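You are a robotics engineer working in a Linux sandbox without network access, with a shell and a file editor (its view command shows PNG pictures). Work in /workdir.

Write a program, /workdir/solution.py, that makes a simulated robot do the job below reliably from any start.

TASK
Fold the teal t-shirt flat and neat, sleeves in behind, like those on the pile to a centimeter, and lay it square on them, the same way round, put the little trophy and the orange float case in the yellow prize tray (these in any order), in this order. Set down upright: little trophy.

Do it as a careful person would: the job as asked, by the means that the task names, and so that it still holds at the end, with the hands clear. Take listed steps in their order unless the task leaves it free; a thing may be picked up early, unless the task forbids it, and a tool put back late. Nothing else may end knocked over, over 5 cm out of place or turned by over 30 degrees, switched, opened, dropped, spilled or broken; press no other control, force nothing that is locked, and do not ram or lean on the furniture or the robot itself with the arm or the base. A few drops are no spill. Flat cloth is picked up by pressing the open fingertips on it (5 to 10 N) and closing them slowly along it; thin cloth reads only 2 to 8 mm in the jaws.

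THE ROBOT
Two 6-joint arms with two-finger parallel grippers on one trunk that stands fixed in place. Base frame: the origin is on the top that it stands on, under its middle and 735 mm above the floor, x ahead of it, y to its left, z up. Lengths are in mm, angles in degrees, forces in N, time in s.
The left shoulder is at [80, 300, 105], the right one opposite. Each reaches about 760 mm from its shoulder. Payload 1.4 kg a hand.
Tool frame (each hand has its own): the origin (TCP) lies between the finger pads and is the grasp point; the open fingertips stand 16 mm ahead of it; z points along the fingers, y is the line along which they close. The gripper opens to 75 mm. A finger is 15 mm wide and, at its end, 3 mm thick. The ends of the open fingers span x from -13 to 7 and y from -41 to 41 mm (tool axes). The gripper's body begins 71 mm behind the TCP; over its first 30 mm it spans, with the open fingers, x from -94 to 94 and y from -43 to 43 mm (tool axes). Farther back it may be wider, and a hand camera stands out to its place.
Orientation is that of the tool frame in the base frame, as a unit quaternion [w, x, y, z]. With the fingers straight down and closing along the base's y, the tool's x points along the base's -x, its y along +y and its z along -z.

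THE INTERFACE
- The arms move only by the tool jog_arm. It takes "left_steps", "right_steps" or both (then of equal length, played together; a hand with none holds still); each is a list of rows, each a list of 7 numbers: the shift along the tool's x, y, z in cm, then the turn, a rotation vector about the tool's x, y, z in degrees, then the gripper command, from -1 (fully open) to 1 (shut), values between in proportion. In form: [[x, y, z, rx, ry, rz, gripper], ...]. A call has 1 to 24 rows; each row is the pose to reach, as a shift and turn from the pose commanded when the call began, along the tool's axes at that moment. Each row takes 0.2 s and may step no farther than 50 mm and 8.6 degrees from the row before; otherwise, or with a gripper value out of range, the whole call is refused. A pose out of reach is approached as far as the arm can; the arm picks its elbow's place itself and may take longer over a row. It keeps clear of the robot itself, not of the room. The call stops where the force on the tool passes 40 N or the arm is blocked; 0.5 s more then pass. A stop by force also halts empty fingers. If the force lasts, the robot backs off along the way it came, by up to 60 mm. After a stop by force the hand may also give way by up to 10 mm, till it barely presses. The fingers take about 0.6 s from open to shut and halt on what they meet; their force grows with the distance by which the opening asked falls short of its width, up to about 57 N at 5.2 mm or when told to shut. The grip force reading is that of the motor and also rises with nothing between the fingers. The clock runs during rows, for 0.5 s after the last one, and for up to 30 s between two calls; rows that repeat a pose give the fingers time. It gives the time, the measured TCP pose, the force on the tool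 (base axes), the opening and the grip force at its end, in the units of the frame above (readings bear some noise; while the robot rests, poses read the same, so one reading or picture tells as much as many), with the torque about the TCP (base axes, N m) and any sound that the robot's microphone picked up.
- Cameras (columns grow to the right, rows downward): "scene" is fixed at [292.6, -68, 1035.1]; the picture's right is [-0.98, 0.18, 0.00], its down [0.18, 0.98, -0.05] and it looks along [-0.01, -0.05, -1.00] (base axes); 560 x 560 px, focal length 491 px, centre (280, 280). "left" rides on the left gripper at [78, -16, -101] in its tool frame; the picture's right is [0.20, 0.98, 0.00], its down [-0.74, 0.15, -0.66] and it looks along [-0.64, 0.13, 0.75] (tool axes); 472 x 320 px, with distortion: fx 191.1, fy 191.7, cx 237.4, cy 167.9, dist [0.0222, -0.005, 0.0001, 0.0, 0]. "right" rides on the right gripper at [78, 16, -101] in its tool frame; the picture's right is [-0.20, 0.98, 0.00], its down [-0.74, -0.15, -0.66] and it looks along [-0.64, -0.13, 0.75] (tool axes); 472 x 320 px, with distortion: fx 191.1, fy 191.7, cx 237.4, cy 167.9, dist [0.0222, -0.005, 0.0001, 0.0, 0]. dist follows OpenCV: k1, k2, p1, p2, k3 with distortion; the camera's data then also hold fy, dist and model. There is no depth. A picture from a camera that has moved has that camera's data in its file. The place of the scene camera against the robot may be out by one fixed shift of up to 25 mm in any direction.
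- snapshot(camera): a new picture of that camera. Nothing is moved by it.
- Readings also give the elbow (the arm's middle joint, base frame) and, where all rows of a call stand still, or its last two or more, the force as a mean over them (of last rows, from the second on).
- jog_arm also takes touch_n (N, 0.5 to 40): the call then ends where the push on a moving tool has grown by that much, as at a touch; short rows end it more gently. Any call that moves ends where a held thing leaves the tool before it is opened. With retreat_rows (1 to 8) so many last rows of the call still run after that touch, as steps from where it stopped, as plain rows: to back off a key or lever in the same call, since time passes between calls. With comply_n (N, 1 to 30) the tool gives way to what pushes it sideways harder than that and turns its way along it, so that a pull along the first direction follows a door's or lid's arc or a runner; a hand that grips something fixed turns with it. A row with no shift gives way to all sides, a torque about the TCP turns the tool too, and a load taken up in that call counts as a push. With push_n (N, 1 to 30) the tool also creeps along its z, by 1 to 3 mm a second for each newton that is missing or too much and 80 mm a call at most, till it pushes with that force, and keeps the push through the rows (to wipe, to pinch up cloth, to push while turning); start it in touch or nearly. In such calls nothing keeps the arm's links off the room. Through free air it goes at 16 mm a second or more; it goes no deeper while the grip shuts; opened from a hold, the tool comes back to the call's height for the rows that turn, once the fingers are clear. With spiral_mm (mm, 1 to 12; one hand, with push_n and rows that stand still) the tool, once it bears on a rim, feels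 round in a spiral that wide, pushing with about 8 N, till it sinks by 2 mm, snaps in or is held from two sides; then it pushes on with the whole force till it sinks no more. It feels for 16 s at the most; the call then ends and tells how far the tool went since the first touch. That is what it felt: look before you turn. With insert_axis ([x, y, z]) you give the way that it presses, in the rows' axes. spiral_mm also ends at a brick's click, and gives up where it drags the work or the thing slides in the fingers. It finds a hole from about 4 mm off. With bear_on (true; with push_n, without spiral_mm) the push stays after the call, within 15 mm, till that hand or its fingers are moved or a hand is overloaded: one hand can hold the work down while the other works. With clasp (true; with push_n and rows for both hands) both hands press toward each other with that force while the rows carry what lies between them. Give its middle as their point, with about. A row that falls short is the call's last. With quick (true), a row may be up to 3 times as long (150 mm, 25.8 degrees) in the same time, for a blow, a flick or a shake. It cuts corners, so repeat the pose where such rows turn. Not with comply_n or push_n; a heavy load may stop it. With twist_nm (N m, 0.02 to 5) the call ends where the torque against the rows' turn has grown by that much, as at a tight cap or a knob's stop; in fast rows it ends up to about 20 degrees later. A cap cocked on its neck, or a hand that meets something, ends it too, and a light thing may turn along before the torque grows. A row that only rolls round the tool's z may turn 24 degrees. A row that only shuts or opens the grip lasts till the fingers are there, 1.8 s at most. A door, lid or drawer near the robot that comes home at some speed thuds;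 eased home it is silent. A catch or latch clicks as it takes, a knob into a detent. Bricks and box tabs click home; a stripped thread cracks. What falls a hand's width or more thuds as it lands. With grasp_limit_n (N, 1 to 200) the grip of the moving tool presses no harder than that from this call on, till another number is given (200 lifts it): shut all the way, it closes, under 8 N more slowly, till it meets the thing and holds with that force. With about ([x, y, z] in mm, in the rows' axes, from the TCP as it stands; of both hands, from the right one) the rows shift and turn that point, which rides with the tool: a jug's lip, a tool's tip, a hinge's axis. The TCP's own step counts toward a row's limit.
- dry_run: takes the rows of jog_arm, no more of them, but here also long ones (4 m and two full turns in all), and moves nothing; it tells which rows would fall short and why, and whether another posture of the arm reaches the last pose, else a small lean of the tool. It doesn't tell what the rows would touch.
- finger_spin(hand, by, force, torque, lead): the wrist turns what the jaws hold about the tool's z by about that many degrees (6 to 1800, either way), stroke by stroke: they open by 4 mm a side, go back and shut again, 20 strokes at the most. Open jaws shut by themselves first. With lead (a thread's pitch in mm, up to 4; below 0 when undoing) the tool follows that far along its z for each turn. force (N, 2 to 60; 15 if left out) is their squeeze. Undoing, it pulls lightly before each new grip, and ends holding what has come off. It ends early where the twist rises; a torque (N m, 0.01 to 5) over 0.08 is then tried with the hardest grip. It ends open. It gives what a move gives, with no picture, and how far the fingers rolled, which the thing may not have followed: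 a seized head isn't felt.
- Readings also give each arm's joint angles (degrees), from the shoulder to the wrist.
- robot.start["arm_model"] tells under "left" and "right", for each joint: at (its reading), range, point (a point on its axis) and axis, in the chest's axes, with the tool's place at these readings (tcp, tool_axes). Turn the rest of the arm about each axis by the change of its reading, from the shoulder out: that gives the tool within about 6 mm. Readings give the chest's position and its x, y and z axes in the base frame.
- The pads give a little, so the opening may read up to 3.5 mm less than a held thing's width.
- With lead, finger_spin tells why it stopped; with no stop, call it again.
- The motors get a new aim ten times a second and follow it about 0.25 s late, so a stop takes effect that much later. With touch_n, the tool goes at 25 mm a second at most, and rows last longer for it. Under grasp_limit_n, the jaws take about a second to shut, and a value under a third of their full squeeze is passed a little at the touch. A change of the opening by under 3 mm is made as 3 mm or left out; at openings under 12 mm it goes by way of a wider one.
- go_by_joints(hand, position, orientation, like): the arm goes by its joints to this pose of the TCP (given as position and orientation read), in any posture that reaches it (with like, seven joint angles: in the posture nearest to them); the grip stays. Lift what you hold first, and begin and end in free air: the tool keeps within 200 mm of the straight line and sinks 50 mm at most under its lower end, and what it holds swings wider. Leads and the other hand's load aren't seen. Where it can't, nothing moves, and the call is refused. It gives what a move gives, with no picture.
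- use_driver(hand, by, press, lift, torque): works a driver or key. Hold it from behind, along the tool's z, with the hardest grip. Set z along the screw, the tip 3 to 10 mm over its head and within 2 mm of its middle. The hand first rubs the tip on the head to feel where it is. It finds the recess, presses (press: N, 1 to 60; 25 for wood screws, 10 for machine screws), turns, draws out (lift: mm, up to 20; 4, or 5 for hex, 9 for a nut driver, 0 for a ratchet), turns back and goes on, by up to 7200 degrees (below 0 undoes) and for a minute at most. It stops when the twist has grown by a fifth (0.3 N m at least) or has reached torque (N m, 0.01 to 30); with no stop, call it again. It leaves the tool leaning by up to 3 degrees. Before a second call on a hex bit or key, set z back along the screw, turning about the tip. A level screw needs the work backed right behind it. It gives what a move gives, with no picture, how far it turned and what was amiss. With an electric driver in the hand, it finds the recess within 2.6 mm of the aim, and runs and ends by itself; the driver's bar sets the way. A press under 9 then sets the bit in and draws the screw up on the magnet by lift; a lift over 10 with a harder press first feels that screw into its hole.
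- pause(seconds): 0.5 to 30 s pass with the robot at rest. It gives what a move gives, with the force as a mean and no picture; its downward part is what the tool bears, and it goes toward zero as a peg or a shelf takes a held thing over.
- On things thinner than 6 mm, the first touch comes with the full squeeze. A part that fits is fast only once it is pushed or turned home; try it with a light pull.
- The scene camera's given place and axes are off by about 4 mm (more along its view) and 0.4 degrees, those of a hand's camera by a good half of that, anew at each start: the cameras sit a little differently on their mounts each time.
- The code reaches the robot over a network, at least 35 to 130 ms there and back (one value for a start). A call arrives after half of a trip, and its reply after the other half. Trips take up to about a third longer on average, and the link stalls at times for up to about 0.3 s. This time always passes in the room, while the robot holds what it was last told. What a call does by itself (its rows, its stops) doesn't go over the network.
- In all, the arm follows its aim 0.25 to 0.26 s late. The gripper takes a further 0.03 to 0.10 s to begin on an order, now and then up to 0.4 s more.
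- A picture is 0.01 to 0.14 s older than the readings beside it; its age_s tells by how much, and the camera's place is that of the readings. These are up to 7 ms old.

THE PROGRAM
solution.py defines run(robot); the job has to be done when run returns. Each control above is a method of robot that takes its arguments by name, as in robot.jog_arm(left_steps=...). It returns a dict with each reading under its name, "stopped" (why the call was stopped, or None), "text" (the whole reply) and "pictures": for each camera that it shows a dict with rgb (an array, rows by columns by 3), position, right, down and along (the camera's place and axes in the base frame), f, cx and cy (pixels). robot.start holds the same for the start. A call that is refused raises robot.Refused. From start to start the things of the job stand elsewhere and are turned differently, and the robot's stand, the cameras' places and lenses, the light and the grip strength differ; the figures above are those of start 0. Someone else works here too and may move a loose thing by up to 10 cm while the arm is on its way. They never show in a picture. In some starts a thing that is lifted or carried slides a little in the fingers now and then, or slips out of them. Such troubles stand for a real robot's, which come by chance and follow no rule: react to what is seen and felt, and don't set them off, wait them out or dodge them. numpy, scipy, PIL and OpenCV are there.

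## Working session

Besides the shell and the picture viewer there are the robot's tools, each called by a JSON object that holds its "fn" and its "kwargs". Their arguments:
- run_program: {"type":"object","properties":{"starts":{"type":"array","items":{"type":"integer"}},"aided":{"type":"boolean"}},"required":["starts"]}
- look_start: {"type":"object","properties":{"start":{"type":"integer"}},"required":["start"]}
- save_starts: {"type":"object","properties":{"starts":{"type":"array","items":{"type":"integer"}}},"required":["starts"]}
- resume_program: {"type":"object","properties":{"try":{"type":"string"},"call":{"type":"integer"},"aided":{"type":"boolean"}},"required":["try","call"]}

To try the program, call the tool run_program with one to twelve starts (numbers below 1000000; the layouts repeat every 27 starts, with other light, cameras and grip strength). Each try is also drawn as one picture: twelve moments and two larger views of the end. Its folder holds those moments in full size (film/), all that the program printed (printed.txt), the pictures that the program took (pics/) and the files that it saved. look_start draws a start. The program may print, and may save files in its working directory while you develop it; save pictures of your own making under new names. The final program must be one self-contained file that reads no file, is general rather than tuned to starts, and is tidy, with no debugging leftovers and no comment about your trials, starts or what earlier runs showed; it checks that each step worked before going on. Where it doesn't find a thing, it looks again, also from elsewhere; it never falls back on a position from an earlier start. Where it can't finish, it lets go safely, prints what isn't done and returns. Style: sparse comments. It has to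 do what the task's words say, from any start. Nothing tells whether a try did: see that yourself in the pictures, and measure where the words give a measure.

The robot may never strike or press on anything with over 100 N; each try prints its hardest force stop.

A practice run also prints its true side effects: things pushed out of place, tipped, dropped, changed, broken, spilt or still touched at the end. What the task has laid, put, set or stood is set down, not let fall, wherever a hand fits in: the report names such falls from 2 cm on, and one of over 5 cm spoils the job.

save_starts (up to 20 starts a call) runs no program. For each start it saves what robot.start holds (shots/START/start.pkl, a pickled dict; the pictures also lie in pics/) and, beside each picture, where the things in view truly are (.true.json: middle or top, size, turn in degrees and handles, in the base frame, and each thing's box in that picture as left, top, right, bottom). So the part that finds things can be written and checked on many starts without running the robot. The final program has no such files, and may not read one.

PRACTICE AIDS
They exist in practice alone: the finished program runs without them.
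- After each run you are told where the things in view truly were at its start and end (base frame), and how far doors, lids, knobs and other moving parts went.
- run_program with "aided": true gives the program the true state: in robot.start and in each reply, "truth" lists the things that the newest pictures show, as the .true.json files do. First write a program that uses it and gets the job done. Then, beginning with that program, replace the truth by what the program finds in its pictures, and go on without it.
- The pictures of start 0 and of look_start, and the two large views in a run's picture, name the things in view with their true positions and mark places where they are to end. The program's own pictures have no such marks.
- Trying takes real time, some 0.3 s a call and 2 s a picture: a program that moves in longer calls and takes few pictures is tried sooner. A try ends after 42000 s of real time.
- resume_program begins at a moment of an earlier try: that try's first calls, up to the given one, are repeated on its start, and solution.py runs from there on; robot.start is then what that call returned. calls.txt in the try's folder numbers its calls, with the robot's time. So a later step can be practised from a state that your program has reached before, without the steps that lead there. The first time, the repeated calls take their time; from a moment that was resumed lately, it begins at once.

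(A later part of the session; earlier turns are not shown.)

{"fn": "run_program", "kwargs": {"starts": [124,205,212,259,294,367,637,664,691,671,672], "aided": true}}

```text
start 124: the program ran to its end; ended at 417 s after 385 calls; force stops 0; side effects: none; picture: runs/066_start124/film.png
truly, at the start (base frame, mm): teal t-shirt middle [356.0, -60.0, 2.0], its own corners (two of the hem, then the upper outer ends) [[587.0, 107.0, 2.0], [587.0, -226.0, 2.0], [241.0, -312.0, 3.0], [241.0, 192.0, 3.0]], the middle of its top edge [153.0, -60.0, 2.0], 100% lying open; little trophy middle [422.0, -282.0, 26.0], turned 106.0 degrees; derby tray top [270.0, -409.0, 4.0], turned 95.0 degrees; orange float case middle [503.0, -276.0, 11.0], turned 30.0 degrees; folded teal t-shirt middle [287.0, 323.0, 31.0], turned 89.0 degrees; folded teal t-shirt middle [289.0, 322.0, 10.0], turned 86.0 degrees; yellow prize tray middle [270.0, -409.0, 14.0], turned 95.0 degrees; spoon case middle [392.0, 507.0, 8.0], turned 82.0 degrees; sinker tin middle [302.0, 505.0, 8.0], turned 90.0 degrees; jig case middle [482.0, 510.0, 8.0], turned 96.0 degrees; flat box left side middle [399.0, 591.0, 2.0], turned to 0.0 degrees (shut 90.0, open 0.0); flat box left back ear middle [305.0, 591.0, 2.0], turned to 0.0 degrees (shut 90.0, open 0.0); flat box left front ear middle [495.0, 591.0, 2.0], turned to -0.0 degrees (shut 90.0, open 0.0); flat box middle [399.0, 705.0, 2.0], turned 90.0 degrees; flat box front wall middle [493.0, 705.0, 2.0], turned to -0.0 degrees (shut 90.0, open 0.0); flat box wall top middle [519.0, 705.0, 2.0], turned to -0.0 degrees (shut 90.0, open 0.0)
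truly, at the end (base frame, mm): teal t-shirt middle [296.0, 309.0, 57.0], its own corners (two of the hem, then the upper outer ends) [[211.0, 292.0, 58.0], [215.0, 328.0, 56.0], [291.0, 280.0, 51.0], [258.0, 354.0, 58.0]], the middle of its top edge [185.0, 312.0, 43.0], 26% lying open; little trophy middle [304.0, -405.0, 30.0], turned 95.0 degrees; derby tray top [269.0, -409.0, 4.0], turned 95.0 degrees; orange float case middle [244.0, -409.0, 15.0], turned 4.0 degrees; yellow prize tray middle [269.0, -409.0, 14.0], turned 95.0 degrees; sinker tin middle [302.0, 505.0, 8.0], turned 90.0 degrees; folded teal t-shirt middle [287.0, 324.0, 31.0], turned 89.0 degrees; flat box left back ear middle [305.0, 591.0, 2.0], turned to 0.0 degrees (shut 90.0, open 0.0); folded teal t-shirt middle [289.0, 322.0, 10.0], turned 86.0 degrees; spoon case middle [392.0, 507.0, 8.0], turned 82.0 degrees; flat box left side middle [399.0, 591.0, 2.0], turned to 0.0 degrees (shut 90.0, open 0.0); flat box back wall middle [304.0, 705.0, 2.0], turned to -0.0 degrees (shut 90.0, open 0.0); jig case middle [482.0, 510.0, 8.0], turned 96.0 degrees; flat box middle [399.0, 705.0, 2.0], turned 90.0 degrees; flat box left front ear middle [495.0, 591.0, 2.0], turned to -0.0 degrees (shut 90.0, open 0.0); flat box front wall middle [493.0, 705.0, 2.0], turned to -0.0 degrees (shut 90.0, open 0.0)
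truly, parts that move: flat box left side turns from 90 (shut) to 0 (open) degrees: 0 at the start, 0 to 0 on the way, 0 at the end; flat box left back ear turns from 90 (shut) to 0 (open) degrees: 0 at the start, 0 to 0 on the way, 0 at the end; flat box left front ear turns from 90 (shut) to 0 (open) degrees: -0 at the start, -0 to -0 on the way, -0 at the end; flat box front wall turns from 90 (shut) to 0 (open) degrees: -0 at the start, -0 to -0 on the way, -0 at the end; flat box wall top turns from 90 (shut) to 0 (open) degrees: -0 at the start, -0 to -0 on the way, -0 at the end; flat box left lid wing turns from 90 (shut) to 0 (open) degrees: 0 at the start, 0 to 0 on the way, 0 at the end; flat box lid flap turns from 90 (shut) to 0 (open) degrees: 0 at the start, 0 to 0 on the way, 0 at the end; flat box lid turns from 90 (shut) to 0 (open) degrees: -0 at the start, -0 to -0 on the way, -0 at the end

start 205: the program ran to its end; ended at 402 s after 367 calls; force stops 0; side effects: none; picture: runs/066_start205/film.png
truly, at the start (base frame, mm): teal t-shirt middle [356.0, -60.0, 2.0], its own corners (two of the hem, then the upper outer ends) [[587.0, 107.0, 2.0], [587.0, -226.0, 2.0], [241.0, -312.0, 3.0], [241.0, 192.0, 3.0]], the middle of its top edge [153.0, -60.0, 2.0], 100% lying open; little trophy middle [422.0, -282.0, 26.0], turned 106.0 degrees; derby tray top [270.0, -409.0, 4.0], turned 95.0 degrees; orange float case middle [503.0, -276.0, 11.0], turned 30.0 degrees; folded teal t-shirt middle [287.0, 323.0, 31.0], turned 89.0 degrees; folded teal t-shirt middle [289.0, 322.0, 10.0], turned 86.0 degrees; yellow prize tray middle [270.0, -409.0, 14.0], turned 95.0 degrees; spoon case middle [392.0, 507.0, 8.0],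 turned 82.0 degrees; sinker tin middle [302.0, 505.0, 8.0], turned 90.0 degrees; jig case middle [482.0, 510.0, 8.0], turned 96.0 degrees; flat box left side middle [399.0, 591.0, 2.0], turned to 0.0 degrees (shut 90.0, open 0.0); flat box left front ear middle [495.0, 591.0, 2.0], turned to -0.0 degrees (shut 90.0, open 0.0); flat box middle [399.0, 705.0, 2.0], turned 90.0 degrees; flat box front wall middle [493.0, 705.0, 2.0], turned to -0.0 degrees (shut 90.0, open 0.0); flat box wall top middle [519.0, 705.0, 2.0], turned to -0.0 degrees (shut 90.0, open 0.0); flat box inner wall middle [544.0, 705.0, 2.0], turned to 0.0 degrees (shut 90.0, open 0.0)
truly, at the end (base frame, mm): teal t-shirt middle [294.0, 312.0, 55.0], its own corners (two of the hem, then the upper outer ends) [[211.0, 300.0, 53.0], [226.0, 333.0, 51.0], [298.0, 279.0, 50.0], [253.0, 363.0, 58.0]], the middle of its top edge [182.0, 317.0, 43.0], 27% lying open; little trophy middle [306.0, -405.0, 30.0], turned 95.0 degrees; derby tray top [270.0, -409.0, 4.0], turned 95.0 degrees; orange float case middle [247.0, -407.0, 15.0], turned 5.0 degrees; yellow prize tray middle [270.0, -409.0, 14.0], turned 95.0 degrees; sinker tin middle [302.0, 505.0, 8.0], turned 90.0 degrees; folded teal t-shirt middle [287.0, 324.0, 31.0], turned 89.0 degrees; flat box left back ear middle [305.0, 591.0, 2.0], turned to 0.0 degrees (shut 90.0, open 0.0); folded teal t-shirt middle [289.0, 322.0, 10.0], turned 86.0 degrees; spoon case middle [392.0, 507.0, 8.0], turned 82.0 degrees; flat box left side middle [399.0, 591.0, 2.0], turned to 0.0 degrees (shut 90.0, open 0.0); flat box back wall middle [304.0, 705.0, 2.0], turned to -0.0 degrees (shut 90.0, open 0.0); jig case middle [482.0, 510.0, 8.0], turned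 96.0 degrees; flat box middle [399.0, 705.0, 2.0], turned 90.0 degrees; flat box left front ear middle [495.0, 591.0, 2.0], turned to -0.0 degrees (shut 90.0, open 0.0); flat box front wall middle [493.0, 705.0, 2.0], turned to -0.0 degrees (shut 90.0, open 0.0)
truly, parts that move: flat box left side turns from 90 (shut) to 0 (open) degrees: 0 at the start, 0 to 0 on the way, 0 at the end; flat box left front ear turns from 90 (shut) to 0 (open) degrees: -0 at the start, -0 to -0 on the way, -0 at the end; flat box front wall turns from 90 (shut) to 0 (open) degrees: -0 at the start, -0 to -0 on the way, -0 at the end; flat box wall top turns from 90 (shut) to 0 (open) degrees: -0 at the start, -0 to -0 on the way, -0 at the end; flat box inner wall turns from 90 (shut) to 0 (open) degrees: 0 at the start, 0 to 0 on the way, 0 at the end; flat box left lid wing turns from 90 (shut) to 0 (open) degrees: 0 at the start, 0 to 0 on the way, 0 at the end; flat box left back ear turns from 90 (shut) to 0 (open) degrees: 0 at the start, 0 to 0 on the way, 0 at the end; flat box lid flap turns from 90 (shut) to 0 (open) degrees: 0 at the start, 0 to 0 on the way, 0 at the end

start 212: the program ran to its end; ended at 418 s after 369 calls; force stops 0; side effects: none; picture: runs/066_start212/film.png
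truly, at the start (base frame, mm): teal t-shirt middle [306.0, -10.0, 2.0], its own corners (two of the hem, then the upper outer ends) [[537.0, 157.0, 2.0], [537.0, -176.0, 2.0], [191.0, -262.0, 3.0], [191.0, 242.0, 3.0]], the middle of its top edge [103.0, -10.0, 2.0], 100% lying open; little trophy middle [444.0, -355.0, 26.0], turned 144.0 degrees; derby tray top [270.0, -369.0, 4.0], turned 97.0 degrees; orange float case middle [529.0, -338.0, 11.0], turned -40.0 degrees; folded teal t-shirt middle [378.0, 389.0, 31.0], turned 107.0 degrees; folded teal t-shirt middle [379.0, 382.0, 10.0], turned 104.0 degrees; yellow prize tray middle [270.0, -369.0, 14.0], turned 97.0 degrees; spoon case middle [342.0, 557.0, 8.0], turned 82.0 degrees; jig case middle [432.0, 560.0, 8.0], turned 96.0 degrees; sinker tin middle [252.0, 555.0, 8.0], turned 90.0 degrees; flat box left side middle [349.0, 641.0, 2.0], turned to 0.0 degrees (shut 90.0, open 0.0); flat box left front ear middle [445.0, 641.0, 2.0], turned to -0.0 degrees (shut 90.0, open 0.0)
truly, at the end (base frame, mm): teal t-shirt middle [392.0, 389.0, 55.0], its own corners (two of the hem, then the upper outer ends) [[316.0, 353.0, 51.0], [313.0, 384.0, 52.0], [411.0, 379.0, 56.0], [334.0, 416.0, 61.0]], the middle of its top edge [283.0, 352.0, 43.0], 27% lying open; little trophy middle [311.0, -361.0, 30.0], turned -173.0 degrees; derby tray top [270.0, -370.0, 4.0], turned 97.0 degrees; orange float case middle [253.0, -370.0, 15.0], turned 7.0 degrees; sinker tin middle [252.0, 555.0, 8.0], turned 90.0 degrees; yellow prize tray middle [270.0, -370.0, 14.0], turned 97.0 degrees; flat box left lid wing middle [163.0, 651.0, 2.0], turned to 0.0 degrees (shut 90.0, open 0.0); spoon case middle [342.0,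 557.0, 8.0], turned 82.0 degrees; flat box left back ear middle [255.0, 641.0, 2.0], turned to 0.0 degrees (shut 90.0, open 0.0); folded teal t-shirt middle [378.0, 389.0, 31.0], turned 107.0 degrees; folded teal t-shirt middle [379.0, 382.0, 10.0], turned 104.0 degrees; flat box left side middle [349.0, 641.0, 2.0], turned to 0.0 degrees (shut 90.0, open 0.0); jig case middle [432.0, 560.0, 8.0], turned 96.0 degrees; flat box lid middle [165.0, 755.0, 2.0], turned to -0.0 degrees (shut 90.0, open 0.0); flat box back wall middle [254.0, 755.0, 2.0], turned to -0.0 degrees (shut 90.0, open 0.0); flat box left front ear middle [445.0, 641.0, 2.0], turned to -0.0 degrees (shut 90.0, open 0.0)
truly, parts that move: flat box left side turns from 90 (shut) to 0 (open) degrees: 0 at the start, 0 to 0 on the way, 0 at the end; flat box left front ear turns from 90 (shut) to 0 (open) degrees: -0 at the start, -0 to -0 on the way, -0 at the end; flat box back wall turns from 90 (shut) to 0 (open) degrees: -0 at the start, -0 to -0 on the way, -0 at the end; flat box front wall turns from 90 (shut) to 0 (open) degrees: -0 at the start, -0 to -0 on the way, -0 at the end; flat box left lid wing turns from 90 (shut) to 0 (open) degrees: 0 at the start, 0 to 0 on the way, 0 at the end; flat box left back ear turns from 90 (shut) to 0 (open) degrees: 0 at the start, 0 to 0 on the way, 0 at the end; flat box lid turns from 90 (shut) to 0 (open) degrees: -0 at the start, -0 to -0 on the way, -0 at the end; flat box lid flap turns from 90 (shut) to 0 (open) degrees: 0 at the start, 0 to 0 on the way, 0 at the end

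start 259: the program ran to its end; ended at 424 s after 376 calls; force stops 0; side effects: none; picture: runs/066_start259/film.png
truly, at the start (base frame, mm): teal t-shirt middle [356.0, -60.0, 2.0], its own corners (two of the hem, then the upper outer ends) [[587.0, 107.0, 2.0], [587.0, -226.0, 2.0], [241.0, -312.0, 3.0], [241.0, 192.0, 3.0]], the middle of its top edge [153.0, -60.0, 2.0], 100% lying open; little trophy middle [422.0, -282.0, 26.0], turned 106.0 degrees; derby tray top [270.0, -409.0, 4.0], turned 95.0 degrees; orange float case middle [503.0, -276.0, 11.0], turned 30.0 degrees; folded teal t-shirt middle [287.0, 323.0, 31.0], turned 89.0 degrees; folded teal t-shirt middle [289.0, 322.0, 10.0], turned 86.0 degrees; yellow prize tray middle [270.0, -409.0, 14.0], turned 95.0 degrees; spoon case middle [392.0, 507.0, 8.0], turned 82.0 degrees; sinker tin middle [302.0, 505.0, 8.0], turned 90.0 degrees; jig case middle [482.0, 510.0, 8.0], turned 96.0 degrees; flat box left side middle [399.0, 591.0, 2.0], turned to 0.0 degrees (shut 90.0, open 0.0); flat box left back ear middle [305.0, 591.0, 2.0], turned to 0.0 degrees (shut 90.0, open 0.0); flat box left front ear middle [495.0, 591.0, 2.0], turned to -0.0 degrees (shut 90.0, open 0.0); flat box middle [399.0, 705.0, 2.0], turned 90.0 degrees; flat box back wall middle [304.0, 705.0, 2.0], turned to -0.0 degrees (shut 90.0, open 0.0); flat box front wall middle [493.0, 705.0, 2.0], turned to -0.0 degrees (shut 90.0, open 0.0)
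truly, at the end (base frame, mm): teal t-shirt middle [299.0, 315.0, 54.0], its own corners (two of the hem, then the upper outer ends) [[215.0, 276.0, 51.0], [220.0, 342.0, 49.0], [297.0, 289.0, 48.0], [271.0, 355.0, 54.0]], the middle of its top edge [184.0, 311.0, 43.0], 27% lying open; little trophy middle [303.0, -402.0, 30.0], turned 95.0 degrees; derby tray top [270.0, -409.0, 4.0], turned 95.0 degrees; orange float case middle [244.0, -407.0, 15.0], turned 5.0 degrees; yellow prize tray middle [270.0, -409.0, 14.0], turned 95.0 degrees; sinker tin middle [302.0, 505.0, 8.0], turned 90.0 degrees; folded teal t-shirt middle [287.0, 325.0, 31.0], turned 89.0 degrees; flat box left back ear middle [305.0, 591.0, 2.0], turned to 0.0 degrees (shut 90.0, open 0.0); folded teal t-shirt middle [289.0, 322.0, 10.0], turned 86.0 degrees; spoon case middle [392.0, 507.0, 8.0], turned 82.0 degrees; flat box left side middle [399.0, 591.0, 2.0], turned to 0.0 degrees (shut 90.0, open 0.0); flat box back wall middle [304.0, 705.0, 2.0], turned to -0.0 degrees (shut 90.0, open 0.0); jig case middle [482.0, 510.0, 8.0], turned 96.0 degrees; flat box middle [399.0, 705.0, 2.0], turned 90.0 degrees; flat box left front ear middle [495.0, 591.0, 2.0], turned to -0.0 degrees (shut 90.0, open 0.0); flat box front wall middle [493.0, 705.0, 2.0], turned to -0.0 degrees (shut 90.0, open 0.0)
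truly, parts that move: flat box left side turns from 90 (shut) to 0 (open) degrees: 0 at the start, 0 to 0 on the way, 0 at the end; flat box left back ear turns from 90 (shut) to 0 (open) degrees: 0 at the start, 0 to 0 on the way, 0 at the end; flat box left front ear turns from 90 (shut) to 0 (open) degrees: -0 at the start, -0 to -0 on the way, -0 at the end; flat box back wall turns from 90 (shut) to 0 (open) degrees: -0 at the start, -0 to -0 on the way, -0 at the end; flat box front wall turns from 90 (shut) to 0 (open) degrees: -0 at the start, -0 to -0 on the way, -0 at the end; flat box left lid wing turns from 90 (shut) to 0 (open) degrees: 0 at the start, 0 to 0 on the way, 0 at the end; flat box lid flap turns from 90 (shut) to 0 (open) degrees: 0 at the start, 0 to 0 on the way, 0 at the end; flat box lid turns from 90 (shut) to 0 (open) degrees: -0 at the start, -0 to -0 on the way, -0 at the end

start 294: the program ran to its end; ended at 406 s after 375 calls; force stops 0; side effects: none; picture: runs/066_start294/film.png
truly, at the start (base frame, mm): teal t-shirt middle [345.0, -10.0, 2.0], its own corners (two of the hem, then the upper outer ends) [[576.0, 157.0, 2.0], [576.0, -176.0, 2.0], [230.0, -262.0, 3.0], [230.0, 242.0, 3.0]], the middle of its top edge [142.0, -10.0, 2.0], 100% lying open; little trophy middle [467.0, -254.0, 26.0], turned 14.0 degrees; derby tray top [292.0, -375.0, 4.0], turned 90.0 degrees; orange float case middle [482.0, -381.0, 11.0], turned 121.0 degrees; folded teal t-shirt middle [367.0, 381.0, 31.0], turned 89.0 degrees; folded teal t-shirt middle [368.0, 379.0, 10.0], turned 86.0 degrees; yellow prize tray middle [292.0, -375.0, 14.0], turned 90.0 degrees; spoon case middle [392.0, 557.0, 8.0],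 turned 82.0 degrees; sinker tin middle [302.0, 555.0, 8.0], turned 90.0 degrees; jig case middle [482.0, 560.0, 8.0], turned 96.0 degrees; flat box left side middle [399.0, 641.0, 2.0], turned to 0.0 degrees (shut 90.0, open 0.0); flat box left back ear middle [305.0, 641.0, 2.0], turned to 0.0 degrees (shut 90.0, open 0.0); flat box left front ear middle [495.0, 641.0, 2.0], turned to -0.0 degrees (shut 90.0, open 0.0)
truly, at the end (base frame, mm): teal t-shirt middle [379.0, 373.0, 53.0], its own corners (two of the hem, then the upper outer ends) [[296.0, 333.0, 51.0], [303.0, 414.0, 49.0], [381.0, 356.0, 47.0], [333.0, 413.0, 60.0]], the middle of its top edge [262.0, 369.0, 43.0], 28% lying open; little trophy middle [328.0, -373.0, 30.0], turned 0.0 degrees; derby tray top [292.0, -375.0, 4.0], turned 90.0 degrees; orange float case middle [269.0, -377.0, 15.0], turned 180.0 degrees; sinker tin middle [302.0, 555.0, 8.0], turned 90.0 degrees; yellow prize tray middle [292.0, -375.0, 14.0], turned 90.0 degrees; flat box left lid wing middle [213.0, 651.0, 2.0], turned to 0.0 degrees (shut 90.0, open 0.0); flat box left back ear middle [305.0, 641.0, 2.0], turned to 0.0 degrees (shut 90.0, open 0.0); spoon case middle [392.0, 557.0, 8.0], turned 82.0 degrees; flat box left side middle [399.0, 641.0, 2.0], turned to 0.0 degrees (shut 90.0, open 0.0); flat box lid middle [215.0, 755.0, 2.0], turned to -0.0 degrees (shut 90.0, open 0.0); flat box back wall middle [304.0, 755.0, 2.0], turned to -0.0 degrees (shut 90.0, open 0.0); jig case middle [482.0, 560.0, 8.0], turned 96.0 degrees; flat box middle [399.0, 755.0, 2.0], turned 90.0 degrees; flat box left front ear middle [495.0, 641.0, 2.0], turned to -0.0 degrees (shut 90.0, open 0.0)
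truly, parts that move: flat box left side turns from 90 (shut) to 0 (open) degrees: 0 at the start, 0 to 0 on the way, 0 at the end; flat box left back ear turns from 90 (shut) to 0 (open) degrees: 0 at the start, 0 to 0 on the way, 0 at the end; flat box left front ear turns from 90 (shut) to 0 (open) degrees: -0 at the start, -0 to -0 on the way, -0 at the end; flat box back wall turns from 90 (shut) to 0 (open) degrees: -0 at the start, -0 to -0 on the way, -0 at the end; flat box left lid wing turns from 90 (shut) to 0 (open) degrees: 0 at the start, 0 to 0 on the way, 0 at the end; flat box lid turns from 90 (shut) to 0 (open) degrees: -0 at the start, -0 to -0 on the way, -0 at the end; flat box lid flap turns from 90 (shut) to 0 (open) degrees: 0 at the start, 0 to 0 on the way, 0 at the end; flat box front wall turns from 90 (shut) to 0 (open) degrees: -0 at the start, -0 to -0 on the way, -0 at the end

start 367: the program ran to its end; ended at 413 s after 369 calls; force stops 0; side effects: none; picture: runs/066_start367/film.png
truly, at the start (base frame, mm): teal t-shirt middle [356.0, -60.0, 2.0], its own corners (two of the hem, then the upper outer ends) [[587.0, 107.0, 2.0], [587.0, -226.0, 2.0], [241.0, -312.0, 3.0], [241.0, 192.0, 3.0]], the middle of its top edge [153.0, -60.0, 2.0], 100% lying open; little trophy middle [422.0, -282.0, 26.0], turned 106.0 degrees; derby tray top [270.0, -409.0, 4.0], turned 95.0 degrees; orange float case middle [503.0, -276.0, 11.0], turned 30.0 degrees; folded teal t-shirt middle [287.0, 323.0, 31.0], turned 89.0 degrees; folded teal t-shirt middle [289.0, 322.0, 10.0], turned 86.0 degrees; yellow prize tray middle [270.0, -409.0, 14.0], turned 95.0 degrees; spoon case middle [392.0, 507.0, 8.0],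 turned 82.0 degrees; sinker tin middle [302.0, 505.0, 8.0], turned 90.0 degrees; jig case middle [482.0, 510.0, 8.0], turned 96.0 degrees; flat box left side middle [399.0, 591.0, 2.0], turned to 0.0 degrees (shut 90.0, open 0.0); flat box left front ear middle [495.0, 591.0, 2.0], turned to -0.0 degrees (shut 90.0, open 0.0); flat box middle [399.0, 705.0, 2.0], turned 90.0 degrees; flat box front wall middle [493.0, 705.0, 2.0], turned to -0.0 degrees (shut 90.0, open 0.0); flat box wall top middle [519.0, 705.0, 2.0], turned to -0.0 degrees (shut 90.0, open 0.0); flat box inner wall middle [544.0, 705.0, 2.0], turned to 0.0 degrees (shut 90.0, open 0.0)
truly, at the end (base frame, mm): teal t-shirt middle [297.0, 311.0, 54.0], its own corners (two of the hem, then the upper outer ends) [[218.0, 293.0, 52.0], [217.0, 350.0, 52.0], [267.0, 255.0, 51.0], [250.0, 364.0, 59.0]], the middle of its top edge [180.0, 317.0, 43.0], 28% lying open; little trophy middle [303.0, -404.0, 30.0], turned 95.0 degrees; derby tray top [269.0, -410.0, 4.0], turned 95.0 degrees; orange float case middle [242.0, -407.0, 15.0], turned 4.0 degrees; yellow prize tray middle [269.0, -410.0, 14.0], turned 95.0 degrees; sinker tin middle [302.0, 505.0, 8.0], turned 90.0 degrees; folded teal t-shirt middle [287.0, 324.0, 31.0], turned 89.0 degrees; flat box left back ear middle [305.0, 591.0, 2.0], turned to 0.0 degrees (shut 90.0, open 0.0); folded teal t-shirt middle [289.0, 322.0, 10.0], turned 86.0 degrees; spoon case middle [392.0, 507.0, 8.0], turned 82.0 degrees; flat box left side middle [399.0, 591.0, 2.0], turned to 0.0 degrees (shut 90.0, open 0.0); flat box back wall middle [304.0, 705.0, 2.0], turned to -0.0 degrees (shut 90.0, open 0.0); jig case middle [482.0, 510.0, 8.0], turned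 96.0 degrees; flat box middle [399.0, 705.0, 2.0], turned 90.0 degrees; flat box left front ear middle [495.0, 591.0, 2.0], turned to -0.0 degrees (shut 90.0, open 0.0); flat box front wall middle [493.0, 705.0, 2.0], turned to -0.0 degrees (shut 90.0, open 0.0)
truly, parts that move: flat box left side turns from 90 (shut) to 0 (open) degrees: 0 at the start, 0 to 0 on the way, 0 at the end; flat box left front ear turns from 90 (shut) to 0 (open) degrees: -0 at the start, -0 to -0 on the way, -0 at the end; flat box front wall turns from 90 (shut) to 0 (open) degrees: -0 at the start, -0 to -0 on the way, -0 at the end; flat box wall top turns from 90 (shut) to 0 (open) degrees: -0 at the start, -0 to -0 on the way, -0 at the end; flat box inner wall turns from 90 (shut) to 0 (open) degrees: 0 at the start, 0 to 0 on the way, 0 at the end; flat box left lid wing turns from 90 (shut) to 0 (open) degrees: 0 at the start, 0 to 0 on the way, 0 at the end; flat box left back ear turns from 90 (shut) to 0 (open) degrees: 0 at the start, 0 to 0 on the way, 0 at the end; flat box lid flap turns from 90 (shut) to 0 (open) degrees: 0 at the start, 0 to 0 on the way, 0 at the end

start 637: the program ran to its end; ended at 284 s after 243 calls; force stops 0; side effects: none; picture: runs/066_start637/film.png
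truly, at the start (base frame, mm): teal t-shirt middle [356.0, -60.0, 2.0], its own corners (two of the hem, then the upper outer ends) [[587.0, 107.0, 2.0], [587.0, -226.0, 2.0], [241.0, -312.0, 3.0], [241.0, 192.0, 3.0]], the middle of its top edge [153.0, -60.0, 2.0], 100% lying open; little trophy middle [422.0, -282.0, 26.0], turned 106.0 degrees; derby tray top [270.0, -409.0, 4.0], turned 95.0 degrees; orange float case middle [503.0, -276.0, 11.0], turned 30.0 degrees; folded teal t-shirt middle [287.0, 323.0, 31.0], turned 89.0 degrees; folded teal t-shirt middle [289.0, 322.0, 10.0], turned 86.0 degrees; yellow prize tray middle [270.0, -409.0, 14.0], turned 95.0 degrees; spoon case middle [392.0, 507.0, 8.0], turned 82.0 degrees; sinker tin middle [302.0, 505.0, 8.0], turned 90.0 degrees; jig case middle [482.0, 510.0, 8.0], turned 96.0 degrees; flat box left side middle [399.0, 591.0, 2.0], turned to 0.0 degrees (shut 90.0, open 0.0); flat box left back ear middle [305.0, 591.0, 2.0], turned to 0.0 degrees (shut 90.0, open 0.0); flat box left front ear middle [495.0, 591.0, 2.0], turned to -0.0 degrees (shut 90.0, open 0.0); flat box middle [399.0, 705.0, 2.0], turned 90.0 degrees; flat box front wall middle [493.0, 705.0, 2.0], turned to -0.0 degrees (shut 90.0, open 0.0); flat box wall top middle [519.0, 705.0, 2.0], turned to -0.0 degrees (shut 90.0, open 0.0)
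truly, at the end (base frame, mm): teal t-shirt middle [286.0, 14.0, 5.0], its own corners (two of the hem, then the upper outer ends) [[509.0, 64.0, 11.0], [516.0, -118.0, 4.0], [192.0, -71.0, 11.0], [182.0, -17.0, 11.0]], the middle of its top edge [84.0, 40.0, 2.0], 74% lying open; little trophy middle [307.0, -407.0, 30.0], turned 96.0 degrees; derby tray top [270.0, -409.0, 4.0], turned 95.0 degrees; orange float case middle [246.0, -412.0, 15.0], turned 5.0 degrees; yellow prize tray middle [270.0, -409.0, 14.0], turned 95.0 degrees; sinker tin middle [302.0, 505.0, 8.0], turned 90.0 degrees; folded teal t-shirt middle [287.0, 323.0, 31.0], turned 89.0 degrees; flat box left back ear middle [305.0, 591.0, 2.0], turned to 0.0 degrees (shut 90.0, open 0.0); folded teal t-shirt middle [289.0, 322.0, 10.0], turned 86.0 degrees; flat box left side middle [399.0, 591.0, 2.0], turned to 0.0 degrees (shut 90.0, open 0.0); jig case middle [482.0, 510.0, 8.0], turned 96.0 degrees; flat box middle [399.0, 705.0, 2.0], turned 90.0 degrees; flat box front wall middle [493.0, 705.0, 2.0], turned to -0.0 degrees (shut 90.0, open 0.0)
truly, parts that move: flat box left side turns from 90 (shut) to 0 (open) degrees: 0 at the start, 0 to 0 on the way, 0 at the end; flat box left back ear turns from 90 (shut) to 0 (open) degrees: 0 at the start, 0 to 0 on the way, 0 at the end; flat box left front ear turns from 90 (shut) to 0 (open) degrees: -0 at the start, -0 to -0 on the way, -0 at the end; flat box front wall turns from 90 (shut) to 0 (open) degrees: -0 at the start, -0 to -0 on the way, -0 at the end; flat box wall top turns from 90 (shut) to 0 (open) degrees: -0 at the start, -0 to -0 on the way, -0 at the end; flat box left lid wing turns from 90 (shut) to 0 (open) degrees: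 0 at the start, 0 to 0 on the way, 0 at the end; flat box lid flap turns from 90 (shut) to 0 (open) degrees: 0 at the start, 0 to 0 on the way, 0 at the end; flat box lid turns from 90 (shut) to 0 (open) degrees: -0 at the start, -0 to -0 on the way, -0 at the end
Not done, the t-shirt: the cloth slipped out of the fingers

start 664: the program ran to its end; ended at 364 s after 345 calls; force stops 0; side effects: none; picture: runs/066_start664/film.png
truly, at the start (base frame, mm): teal t-shirt middle [356.0, -60.0, 2.0], its own corners (two of the hem, then the upper outer ends) [[587.0, 107.0, 2.0], [587.0, -226.0, 2.0], [241.0, -312.0, 3.0], [241.0, 192.0, 3.0]], the middle of its top edge [153.0, -60.0, 2.0], 100% lying open; little trophy middle [422.0, -282.0, 26.0], turned 106.0 degrees; derby tray top [270.0, -409.0, 4.0], turned 95.0 degrees; orange float case middle [503.0, -276.0, 11.0], turned 30.0 degrees; folded teal t-shirt middle [287.0, 323.0, 31.0], turned 89.0 degrees; folded teal t-shirt middle [289.0, 322.0, 10.0], turned 86.0 degrees; yellow prize tray middle [270.0, -409.0, 14.0], turned 95.0 degrees; spoon case middle [392.0, 507.0, 8.0], turned 82.0 degrees; sinker tin middle [302.0, 505.0, 8.0], turned 90.0 degrees; jig case middle [482.0, 510.0, 8.0], turned 96.0 degrees; flat box left side middle [399.0, 591.0, 2.0], turned to 0.0 degrees (shut 90.0, open 0.0); flat box left front ear middle [495.0, 591.0, 2.0], turned to -0.0 degrees (shut 90.0, open 0.0); flat box middle [399.0, 705.0, 2.0], turned 90.0 degrees; flat box front wall middle [493.0, 705.0, 2.0], turned to -0.0 degrees (shut 90.0, open 0.0); flat box wall top middle [519.0, 705.0, 2.0], turned to -0.0 degrees (shut 90.0, open 0.0); flat box inner wall middle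 [544.0, 705.0, 2.0], turned to 0.0 degrees (shut 90.0, open 0.0)
truly, at the end (base frame, mm): teal t-shirt middle [299.0, 311.0, 54.0], its own corners (two of the hem, then the upper outer ends) [[226.0, 285.0, 52.0], [231.0, 340.0, 52.0], [288.0, 270.0, 51.0], [253.0, 354.0, 55.0]], the middle of its top edge [181.0, 321.0, 43.0], 28% lying open; little trophy middle [306.0, -404.0, 30.0], turned 96.0 degrees; derby tray top [270.0, -409.0, 4.0], turned 95.0 degrees; orange float case middle [250.0, -403.0, 15.0], turned 4.0 degrees; yellow prize tray middle [270.0, -409.0, 14.0], turned 95.0 degrees; sinker tin middle [302.0, 505.0, 8.0], turned 90.0 degrees; folded teal t-shirt middle [287.0, 324.0, 31.0], turned 89.0 degrees; flat box left back ear middle [305.0, 591.0, 2.0], turned to 0.0 degrees (shut 90.0, open 0.0); folded teal t-shirt middle [289.0, 322.0, 10.0], turned 86.0 degrees; spoon case middle [392.0, 507.0, 8.0], turned 82.0 degrees; flat box left side middle [399.0, 591.0, 2.0], turned to 0.0 degrees (shut 90.0, open 0.0); flat box back wall middle [304.0, 705.0, 2.0], turned to -0.0 degrees (shut 90.0, open 0.0); jig case middle [482.0, 510.0, 8.0], turned 96.0 degrees; flat box middle [399.0, 705.0, 2.0], turned 90.0 degrees; flat box left front ear middle [495.0, 591.0, 2.0], turned to -0.0 degrees (shut 90.0, open 0.0); flat box front wall middle [493.0, 705.0, 2.0], turned to -0.0 degrees (shut 90.0, open 0.0)
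truly, parts that move: flat box left side turns from 90 (shut) to 0 (open) degrees: 0 at the start, 0 to 0 on the way, 0 at the end; flat box left front ear turns from 90 (shut) to 0 (open) degrees: -0 at the start, -0 to -0 on the way, -0 at the end; flat box front wall turns from 90 (shut) to 0 (open) degrees: -0 at the start, -0 to -0 on the way, -0 at the end; flat box wall top turns from 90 (shut) to 0 (open) degrees: -0 at the start, -0 to -0 on the way, -0 at the end; flat box inner wall turns from 90 (shut) to 0 (open) degrees: 0 at the start, 0 to 0 on the way, 0 at the end; flat box left lid wing turns from 90 (shut) to 0 (open) degrees: 0 at the start, 0 to 0 on the way, 0 at the end; flat box lid flap turns from 90 (shut) to 0 (open) degrees: 0 at the start, 0 to 0 on the way, 0 at the end; flat box lid turns from 90 (shut) to 0 (open) degrees: -0 at the start, -0 to -0 on the way, -0 at the end

start 691: the program ran to its end; ended at 331 s after 301 calls; force stops 0; side effects: none; picture: runs/066_start691/film.png
truly, at the start (base frame, mm): teal t-shirt middle [356.0, -60.0, 2.0], its own corners (two of the hem, then the upper outer ends) [[587.0, 107.0, 2.0], [587.0, -226.0, 2.0], [241.0, -312.0, 3.0], [241.0, 192.0, 3.0]], the middle of its top edge [153.0, -60.0, 2.0], 100% lying open; little trophy middle [422.0, -282.0, 26.0], turned 106.0 degrees; derby tray top [270.0, -409.0, 4.0], turned 95.0 degrees; orange float case middle [503.0, -276.0, 11.0], turned 30.0 degrees; folded teal t-shirt middle [287.0, 323.0, 31.0], turned 89.0 degrees; folded teal t-shirt middle [289.0, 322.0, 10.0], turned 86.0 degrees; yellow prize tray middle [270.0, -409.0, 14.0], turned 95.0 degrees; spoon case middle [392.0, 507.0, 8.0], turned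 82.0 degrees; sinker tin middle [302.0, 505.0, 8.0], turned 90.0 degrees; jig case middle [482.0, 510.0, 8.0], turned 96.0 degrees; flat box left side middle [399.0, 591.0, 2.0], turned to 0.0 degrees (shut 90.0, open 0.0); flat box left front ear middle [495.0, 591.0, 2.0], turned to -0.0 degrees (shut 90.0, open 0.0); flat box middle [399.0, 705.0, 2.0], turned 90.0 degrees; flat box front wall middle [493.0, 705.0, 2.0], turned to -0.0 degrees (shut 90.0, open 0.0); flat box wall top middle [519.0, 705.0, 2.0], turned to -0.0 degrees (shut 90.0, open 0.0); flat box inner wall middle [544.0, 705.0, 2.0], turned to 0.0 degrees (shut 90.0, open 0.0)
truly, at the end (base frame, mm): teal t-shirt middle [298.0, 317.0, 54.0], its own corners (two of the hem, then the upper outer ends) [[220.0, 279.0, 52.0], [227.0, 335.0, 51.0], [300.0, 303.0, 46.0], [253.0, 363.0, 57.0]], the middle of its top edge [181.0, 313.0, 43.0], 29% lying open; little trophy middle [308.0, -408.0, 30.0], turned 94.0 degrees; derby tray top [270.0, -409.0, 4.0], turned 95.0 degrees; orange float case middle [248.0, -409.0, 15.0], turned 6.0 degrees; yellow prize tray middle [270.0, -409.0, 14.0], turned 95.0 degrees; sinker tin middle [302.0, 505.0, 8.0], turned 90.0 degrees; flat box left back ear middle [305.0, 591.0, 2.0], turned to 0.0 degrees (shut 90.0, open 0.0); spoon case middle [392.0, 507.0, 8.0], turned 82.0 degrees; flat box left side middle [399.0, 591.0, 2.0], turned to 0.0 degrees (shut 90.0, open 0.0); flat box back wall middle [304.0, 705.0, 2.0], turned to -0.0 degrees (shut 90.0, open 0.0); jig case middle [482.0, 510.0, 8.0], turned 96.0 degrees; flat box middle [399.0, 705.0, 2.0], turned 90.0 degrees; flat box left front ear middle [495.0, 591.0, 2.0], turned to -0.0 degrees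 (shut 90.0, open 0.0); flat box front wall middle [493.0, 705.0, 2.0], turned to -0.0 degrees (shut 90.0, open 0.0)
truly, parts that move: flat box left side turns from 90 (shut) to 0 (open) degrees: 0 at the start, 0 to 0 on the way, 0 at the end; flat box left front ear turns from 90 (shut) to 0 (open) degrees: -0 at the start, -0 to -0 on the way, -0 at the end; flat box front wall turns from 90 (shut) to 0 (open) degrees: -0 at the start, -0 to -0 on the way, -0 at the end; flat box wall top turns from 90 (shut) to 0 (open) degrees: -0 at the start, -0 to -0 on the way, -0 at the end; flat box inner wall turns from 90 (shut) to 0 (open) degrees: 0 at the start, 0 to 0 on the way, 0 at the end; flat box left lid wing turns from 90 (shut) to 0 (open) degrees: 0 at the start, 0 to 0 on the way, 0 at the end; flat box left back ear turns from 90 (shut) to 0 (open) degrees: 0 at the start, 0 to 0 on the way, 0 at the end; flat box lid flap turns from 90 (shut) to 0 (open) degrees: 0 at the start, 0 to 0 on the way, 0 at the end

start 671: the program ran to its end; ended at 311 s after 285 calls; force stops 0; side effects: none; picture: runs/066_start671/film.png
truly, at the start (base frame, mm): teal t-shirt middle [306.0, -10.0, 2.0], its own corners (two of the hem, then the upper outer ends) [[537.0, 157.0, 2.0], [537.0, -176.0, 2.0], [191.0, -262.0, 3.0], [191.0, 242.0, 3.0]], the middle of its top edge [103.0, -10.0, 2.0], 100% lying open; little trophy middle [444.0, -355.0, 26.0], turned 144.0 degrees; derby tray top [270.0, -369.0, 4.0], turned 97.0 degrees; orange float case middle [529.0, -338.0, 11.0], turned -40.0 degrees; folded teal t-shirt middle [378.0, 389.0, 31.0], turned 107.0 degrees; folded teal t-shirt middle [379.0, 382.0, 10.0], turned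 104.0 degrees; yellow prize tray middle [270.0, -369.0, 14.0], turned 97.0 degrees; spoon case middle [342.0, 557.0, 8.0], turned 82.0 degrees; jig case middle [432.0, 560.0, 8.0], turned 96.0 degrees; sinker tin middle [252.0, 555.0, 8.0], turned 90.0 degrees; flat box left side middle [349.0, 641.0, 2.0], turned to 0.0 degrees (shut 90.0, open 0.0); flat box left front ear middle [445.0, 641.0, 2.0], turned to -0.0 degrees (shut 90.0, open 0.0)
truly, at the end (base frame, mm): teal t-shirt middle [395.0, 388.0, 54.0], its own corners (two of the hem, then the upper outer ends) [[324.0, 349.0, 53.0], [312.0, 383.0, 51.0], [413.0, 364.0, 47.0], [351.0, 422.0, 56.0]], the middle of its top edge [284.0, 356.0, 43.0], 27% lying open; little trophy middle [305.0, -369.0, 30.0], turned -173.0 degrees; derby tray top [270.0, -372.0, 4.0], turned 98.0 degrees; orange float case middle [248.0, -372.0, 15.0], turned 8.0 degrees; sinker tin middle [252.0, 555.0, 8.0], turned 90.0 degrees; yellow prize tray middle [270.0, -372.0, 14.0], turned 98.0 degrees; spoon case middle [342.0, 557.0, 8.0], turned 82.0 degrees; folded teal t-shirt middle [378.0, 390.0, 31.0], turned 107.0 degrees; folded teal t-shirt middle [379.0, 382.0, 10.0], turned 104.0 degrees; flat box left side middle [349.0, 641.0, 2.0], turned to 0.0 degrees (shut 90.0, open 0.0); jig case middle [432.0, 560.0, 8.0], turned 96.0 degrees; flat box left front ear middle [445.0, 641.0, 2.0], turned to -0.0 degrees (shut 90.0, open 0.0); flat box middle [349.0, 755.0, 2.0], turned 90.0 degrees; flat box front wall middle [443.0, 755.0, 2.0], turned to -0.0 degrees (shut 90.0, open 0.0); flat box wall top middle [469.0, 755.0, 2.0], turned to -0.0 degrees (shut 90.0, open 0.0)
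truly, parts that move: flat box left side turns from 90 (shut) to 0 (open) degrees: 0 at the start, 0 to 0 on the way, 0 at the end; flat box left front ear turns from 90 (shut) to 0 (open) degrees: -0 at the start, -0 to -0 on the way, -0 at the end; flat box front wall turns from 90 (shut) to 0 (open) degrees: -0 at the start, -0 to -0 on the way, -0 at the end; flat box lid flap turns from 90 (shut) to 0 (open) degrees: 0 at the start, 0 to 0 on the way, 0 at the end; flat box left lid wing turns from 90 (shut) to 0 (open) degrees: 0 at the start, 0 to 0 on the way, 0 at the end; flat box left back ear turns from 90 (shut) to 0 (open) degrees: 0 at the start, 0 to 0 on the way, 0 at the end; flat box lid turns from 90 (shut) to 0 (open) degrees: -0 at the start, -0 to -0 on the way, -0 at the end; flat box back wall turns from 90 (shut) to 0 (open) degrees: -0 at the start, -0 to -0 on the way, -0 at the end

start 672: the program ran to its end; ended at 294 s after 275 calls; force stops 0; side effects: none; picture: runs/066_start672/film.png
truly, at the start (base frame, mm): teal t-shirt middle [345.0, -10.0, 2.0], its own corners (two of the hem, then the upper outer ends) [[576.0, 157.0, 2.0], [576.0, -176.0, 2.0], [230.0, -262.0, 3.0], [230.0, 242.0, 3.0]], the middle of its top edge [142.0, -10.0, 2.0], 100% lying open; little trophy middle [467.0, -254.0, 26.0], turned 14.0 degrees; derby tray top [292.0, -375.0, 4.0], turned 90.0 degrees; orange float case middle [482.0, -381.0, 11.0], turned 121.0 degrees; folded teal t-shirt middle [367.0, 381.0, 31.0], turned 89.0 degrees; folded teal t-shirt middle [368.0, 379.0, 10.0], turned 86.0 degrees; yellow prize tray middle [292.0, -375.0, 14.0], turned 90.0 degrees; spoon case middle [392.0, 557.0, 8.0],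 turned 82.0 degrees; jig case middle [482.0, 560.0, 8.0], turned 96.0 degrees; flat box left side middle [399.0, 641.0, 2.0], turned to 0.0 degrees (shut 90.0, open 0.0); flat box left front ear middle [495.0, 641.0, 2.0], turned to -0.0 degrees (shut 90.0, open 0.0)
truly, at the end (base frame, mm): teal t-shirt middle [385.0, 378.0, 54.0], its own corners (two of the hem, then the upper outer ends) [[302.0, 349.0, 51.0], [303.0, 400.0, 55.0], [383.0, 369.0, 47.0], [352.0, 427.0, 58.0]], the middle of its top edge [270.0, 378.0, 48.0], 28% lying open; little trophy middle [330.0, -373.0, 30.0], turned 0.0 degrees; derby tray top [292.0, -375.0, 4.0], turned 90.0 degrees; orange float case middle [268.0, -370.0, 15.0], turned 179.0 degrees; yellow prize tray middle [292.0, -375.0, 14.0], turned 90.0 degrees; spoon case middle [392.0, 557.0, 8.0], turned 82.0 degrees; flat box left side middle [399.0, 641.0, 2.0], turned to 0.0 degrees (shut 90.0, open 0.0); jig case middle [482.0, 560.0, 8.0], turned 96.0 degrees; flat box middle [399.0, 755.0, 2.0], turned 90.0 degrees; flat box left front ear middle [495.0, 641.0, 2.0], turned to -0.0 degrees (shut 90.0, open 0.0)
truly, parts that move: flat box left side turns from 90 (shut) to 0 (open) degrees: 0 at the start, 0 to 0 on the way, 0 at the end; flat box left front ear turns from 90 (shut) to 0 (open) degrees: -0 at the start, -0 to -0 on the way, -0 at the end; flat box left lid wing turns from 90 (shut) to 0 (open) degrees: 0 at the start, 0 to 0 on the way, 0 at the end; flat box lid turns from 90 (shut) to 0 (open) degrees: -0 at the start, -0 to -0 on the way, -0 at the end; flat box lid flap turns from 90 (shut) to 0 (open) degrees: 0 at the start, 0 to 0 on the way, 0 at the end; flat box left back ear turns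 from 90 (shut) to 0 (open) degrees: 0 at the start, 0 to 0 on the way, 0 at the end; flat box back wall turns from 90 (shut) to 0 (open) degrees: -0 at the start, -0 to -0 on the way, -0 at the end; flat box right lid wing turns from 90 (shut) to 0 (open) degrees: 0 at the start, 0 to 0 on the way, 0 at the end
```

```bash
cd /workdir; ls runs | tail -12 | tr '\n' ' '; echo; L=runs/066_start637/log.txt; n=$(grep -n "FAILED" $L | head -1 | cut -d: -f1); sed -n "$((n-26)),$((n+22))p" $L | cut -c1-210
```

```text
065_start637 066_start124 066_start205 066_start212 066_start259 066_start294 066_start367 066_start637 066_start664 066_start671 066_start672 066_start691 
[1460]  t=153.4 r aim=[ 345. -870.  135.] d=[ 1.8 -0.  -2.9] dr=[ 0.4 -0.2  0.2] F=[-1.3  2.4  0. ] gap=30.2 gf=0.0 
[1468]  t=155.2 r aim=[ 185. -485.  205.] d=[-0.3  0.4 -2.2] dr=[0.7 0.1 0.1] F=[ 0.3 -2.7  4.2] gap=30.2 gf=0.2 
[1468] scene only [78.4 49.7 -0. ] 0.7
[1478]  t=158.0 l aim=[130.  55. 115.] d=[ 4.  -0.9 -1.8] dr=[-0.3 -0.  -0.5] F=[ 2.2  0.5 -1.1] gap=29.6 gf=0.1 
[1483]  t=159.3 l aim=[130.  55. 115.] d=[ 1.2 -1.8 -1.9] dr=[-0.4 -0.3 -0.3] F=[ 0.7  0.4 -0.2] gap=72.0 gf=0.2 
[1484] pic v/20_l_packet
[1491]  t=161.2 l aim=[235.  55. 115.] d=[-0.4  0.8 -1.1] dr=[ 0.  -0.  -0.1] F=[-6.2  6.4 -5.4] gap=72.0 gf=0.1 
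[1493] pic v/21_l_packet
[1498]  t=162.6 l aim=[385.  55. 115.] d=[1.3 0.4 2.9] dr=[-0.2 -0.6  0.6] F=[ 9.7 -5.4  4.4] gap=72.0 gf=0.1 
[1501] pic v/22_l_packet
[1507]  t=164.6 l aim=[185. 485. 205.] d=[ 2.3 -1.5 -8.3] dr=[-1.4  0.1  0.6] F=[3.4 1.2 2.2] gap=72.0 gf=0.1 
[1508] track [78.1 51.9  0.5] 0.78
[1515]  t=166.9 r aim=[ 179.9 -198.6   65. ] d=[1.4 1.7 0.1] dr=[ 0.4 -0.5 -0.2] F=[1.7 0.3 2.4] gap=30.2 gf=0.2 
[1523]  t=168.9 l aim=[ 501.  -104.8   65. ] d=[4.5 0.2 6.1] dr=[-0.6 -0.5  0.1] F=[ 6.7 -6.8  2.8] gap=72.0 gf=0.1 
[1527]  t=170.3 r aim=[ 179.9 -198.6   34. ] d=[ 0.1  0.7 -0. ] dr=[ 0.1  0.  -0.3] F=[0.6 0.  1.8] gap=27.3 gf=0.0 
[1527]  t=170.3 l aim=[ 501.  -104.8   34. ] d=[0.2 1.3 0.9] dr=[-1.3 -1.5 -0.3] F=[-1.6  3.5  0.3] gap=27.5 gf=0.2 
[1531]  t=171.3 r aim=[ 179.9 -198.6   22. ] d=[-0.7  0.1  1. ] dr=[ 0.1  0.  -0.2] F=[0.4 0.  1.8] gap=27.3 gf=0.1 
[1531]  t=171.3 l aim=[ 501.  -104.8   22. ] d=[ 1.1 -0.3  1. ] dr=[-0.9 -1.  -0.2] F=[-0.6 -0.5  0.4] gap=27.5 gf=0.0 
[1574]  t=172.4 r aim=[ 179.9 -198.6    0. ] d=[-0.3 -0.5  0.4] dr=[-0.1  0.  -0.3] F=[1.2 1.2 4.7] gap=27.3 gf=0.0 
[1574]  t=172.4 l aim=[ 501.  -104.8    0. ] d=[ 2.5 -0.5  6. ] dr=[-0.1 -0.7  0.1] F=[0.2 0.5 4.2] gap=27.5 gf=0.4 
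[1717]  t=174.4 r aim=[ 182.9 -185.     0.4] d=[-2.5 -4.9 -0.6] dr=[-1.   0.4  0.2] F=[ 0.2 -2.8  5.3] gap=1.9 gf=49.0 
[1717]  t=174.4 l aim=[504.5 -91.2   6. ] d=[ 1.6 -9.7 -0.4] dr=[-1.  -1.  -0.3] F=[ 0.3 -3.2  5.6] gap=1.7 gf=1.9 
[1717] gaps [1.9, 1.7]
[1717] grips [238.3 147.5] ends [-33.7  35.4]
[1823]  t=176.9 r aim=[ 182.1 -100.1   95. ] d=[ 2.2 -3.1 -2.8] dr=[-0.2 -0.2 -0.3] F=[ 0.1 -0.7 -1.8] gap=1.9 gf=48.8 
[1823]  t=176.9 l aim=[504.4 -73.2  35. ] d=[ 1.8 -2.3 -4. ] dr=[-0.2 -0.1  0.3] F=[ 2.1 -3.2 -0.2] gap=0.0 gf=43.0 
[1823] FAILED Traceback (most recent call last):
  File "solution.py", line 1692, in run
    step(bot)
    ~~~~^^^^^
  File "solution.py", line 1685, in do_shirt
    stack(bot, shirt, fold(bot, shirt, things), pile, things)
                      ~~~~^^^^^^^^^^^^^^^^^^^^
  File "solution.py", line 1269, in fold
    views = fold_side(bot, shirt, side)
  File "solution.py", line 1184, in fold_side
    view, sure = draw([[at(k, t / 16) for t in part] for k in (0, 1)])
                 ~~~~^^^^^^^^^^^^^^^^^^^^^^^^^^^^^^^^^^^^^^^^^^^^^^^^^
  File "solution.py", line 1178, in draw
    check_held(bot, hands)
    ~~~~~~~~~~^^^^^^^^^^^^
  File "solution.py", line 1046, in check_held
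    raise Slip('the cloth slipped out of the fingers')
<run_path>.Slip: the cloth slipped out of the fingers

[1873]  t=178.3 r aim=[ 184.4 -103.3    5. ] d=[-1.3 -0.2 80.9] dr=[-0.5  0.1 -0. ] F=[ 0.1 -1.  -1.5] gap=1.9 gf=49.3 stopped in row 1 (right hand): the force on the tool changed by as much as was asked; the c
[1873] ["stopped in row 1 (right hand): the force on the tool changed by as much as was asked; the commanded pose now lies on the row's line, as far along as the tool got"]
[1936]  t=180.1 l aim=[506.  -75.9  95. ] d=[ 1.2  1.4 -6. ] dr=[-1.8 -1.9  0.1] F=[-5.7  5.5 -2.2] gap=25.0 gf=0.1 
[2000]  t=182.0 l aim=[185. 485. 205.] d=[ 3.6 -0.8 -7. ] dr=[-0.7 -0.2  0.5] F=[ 3.  -0.7 -1.6] gap=25.0 gf=0.1 
```

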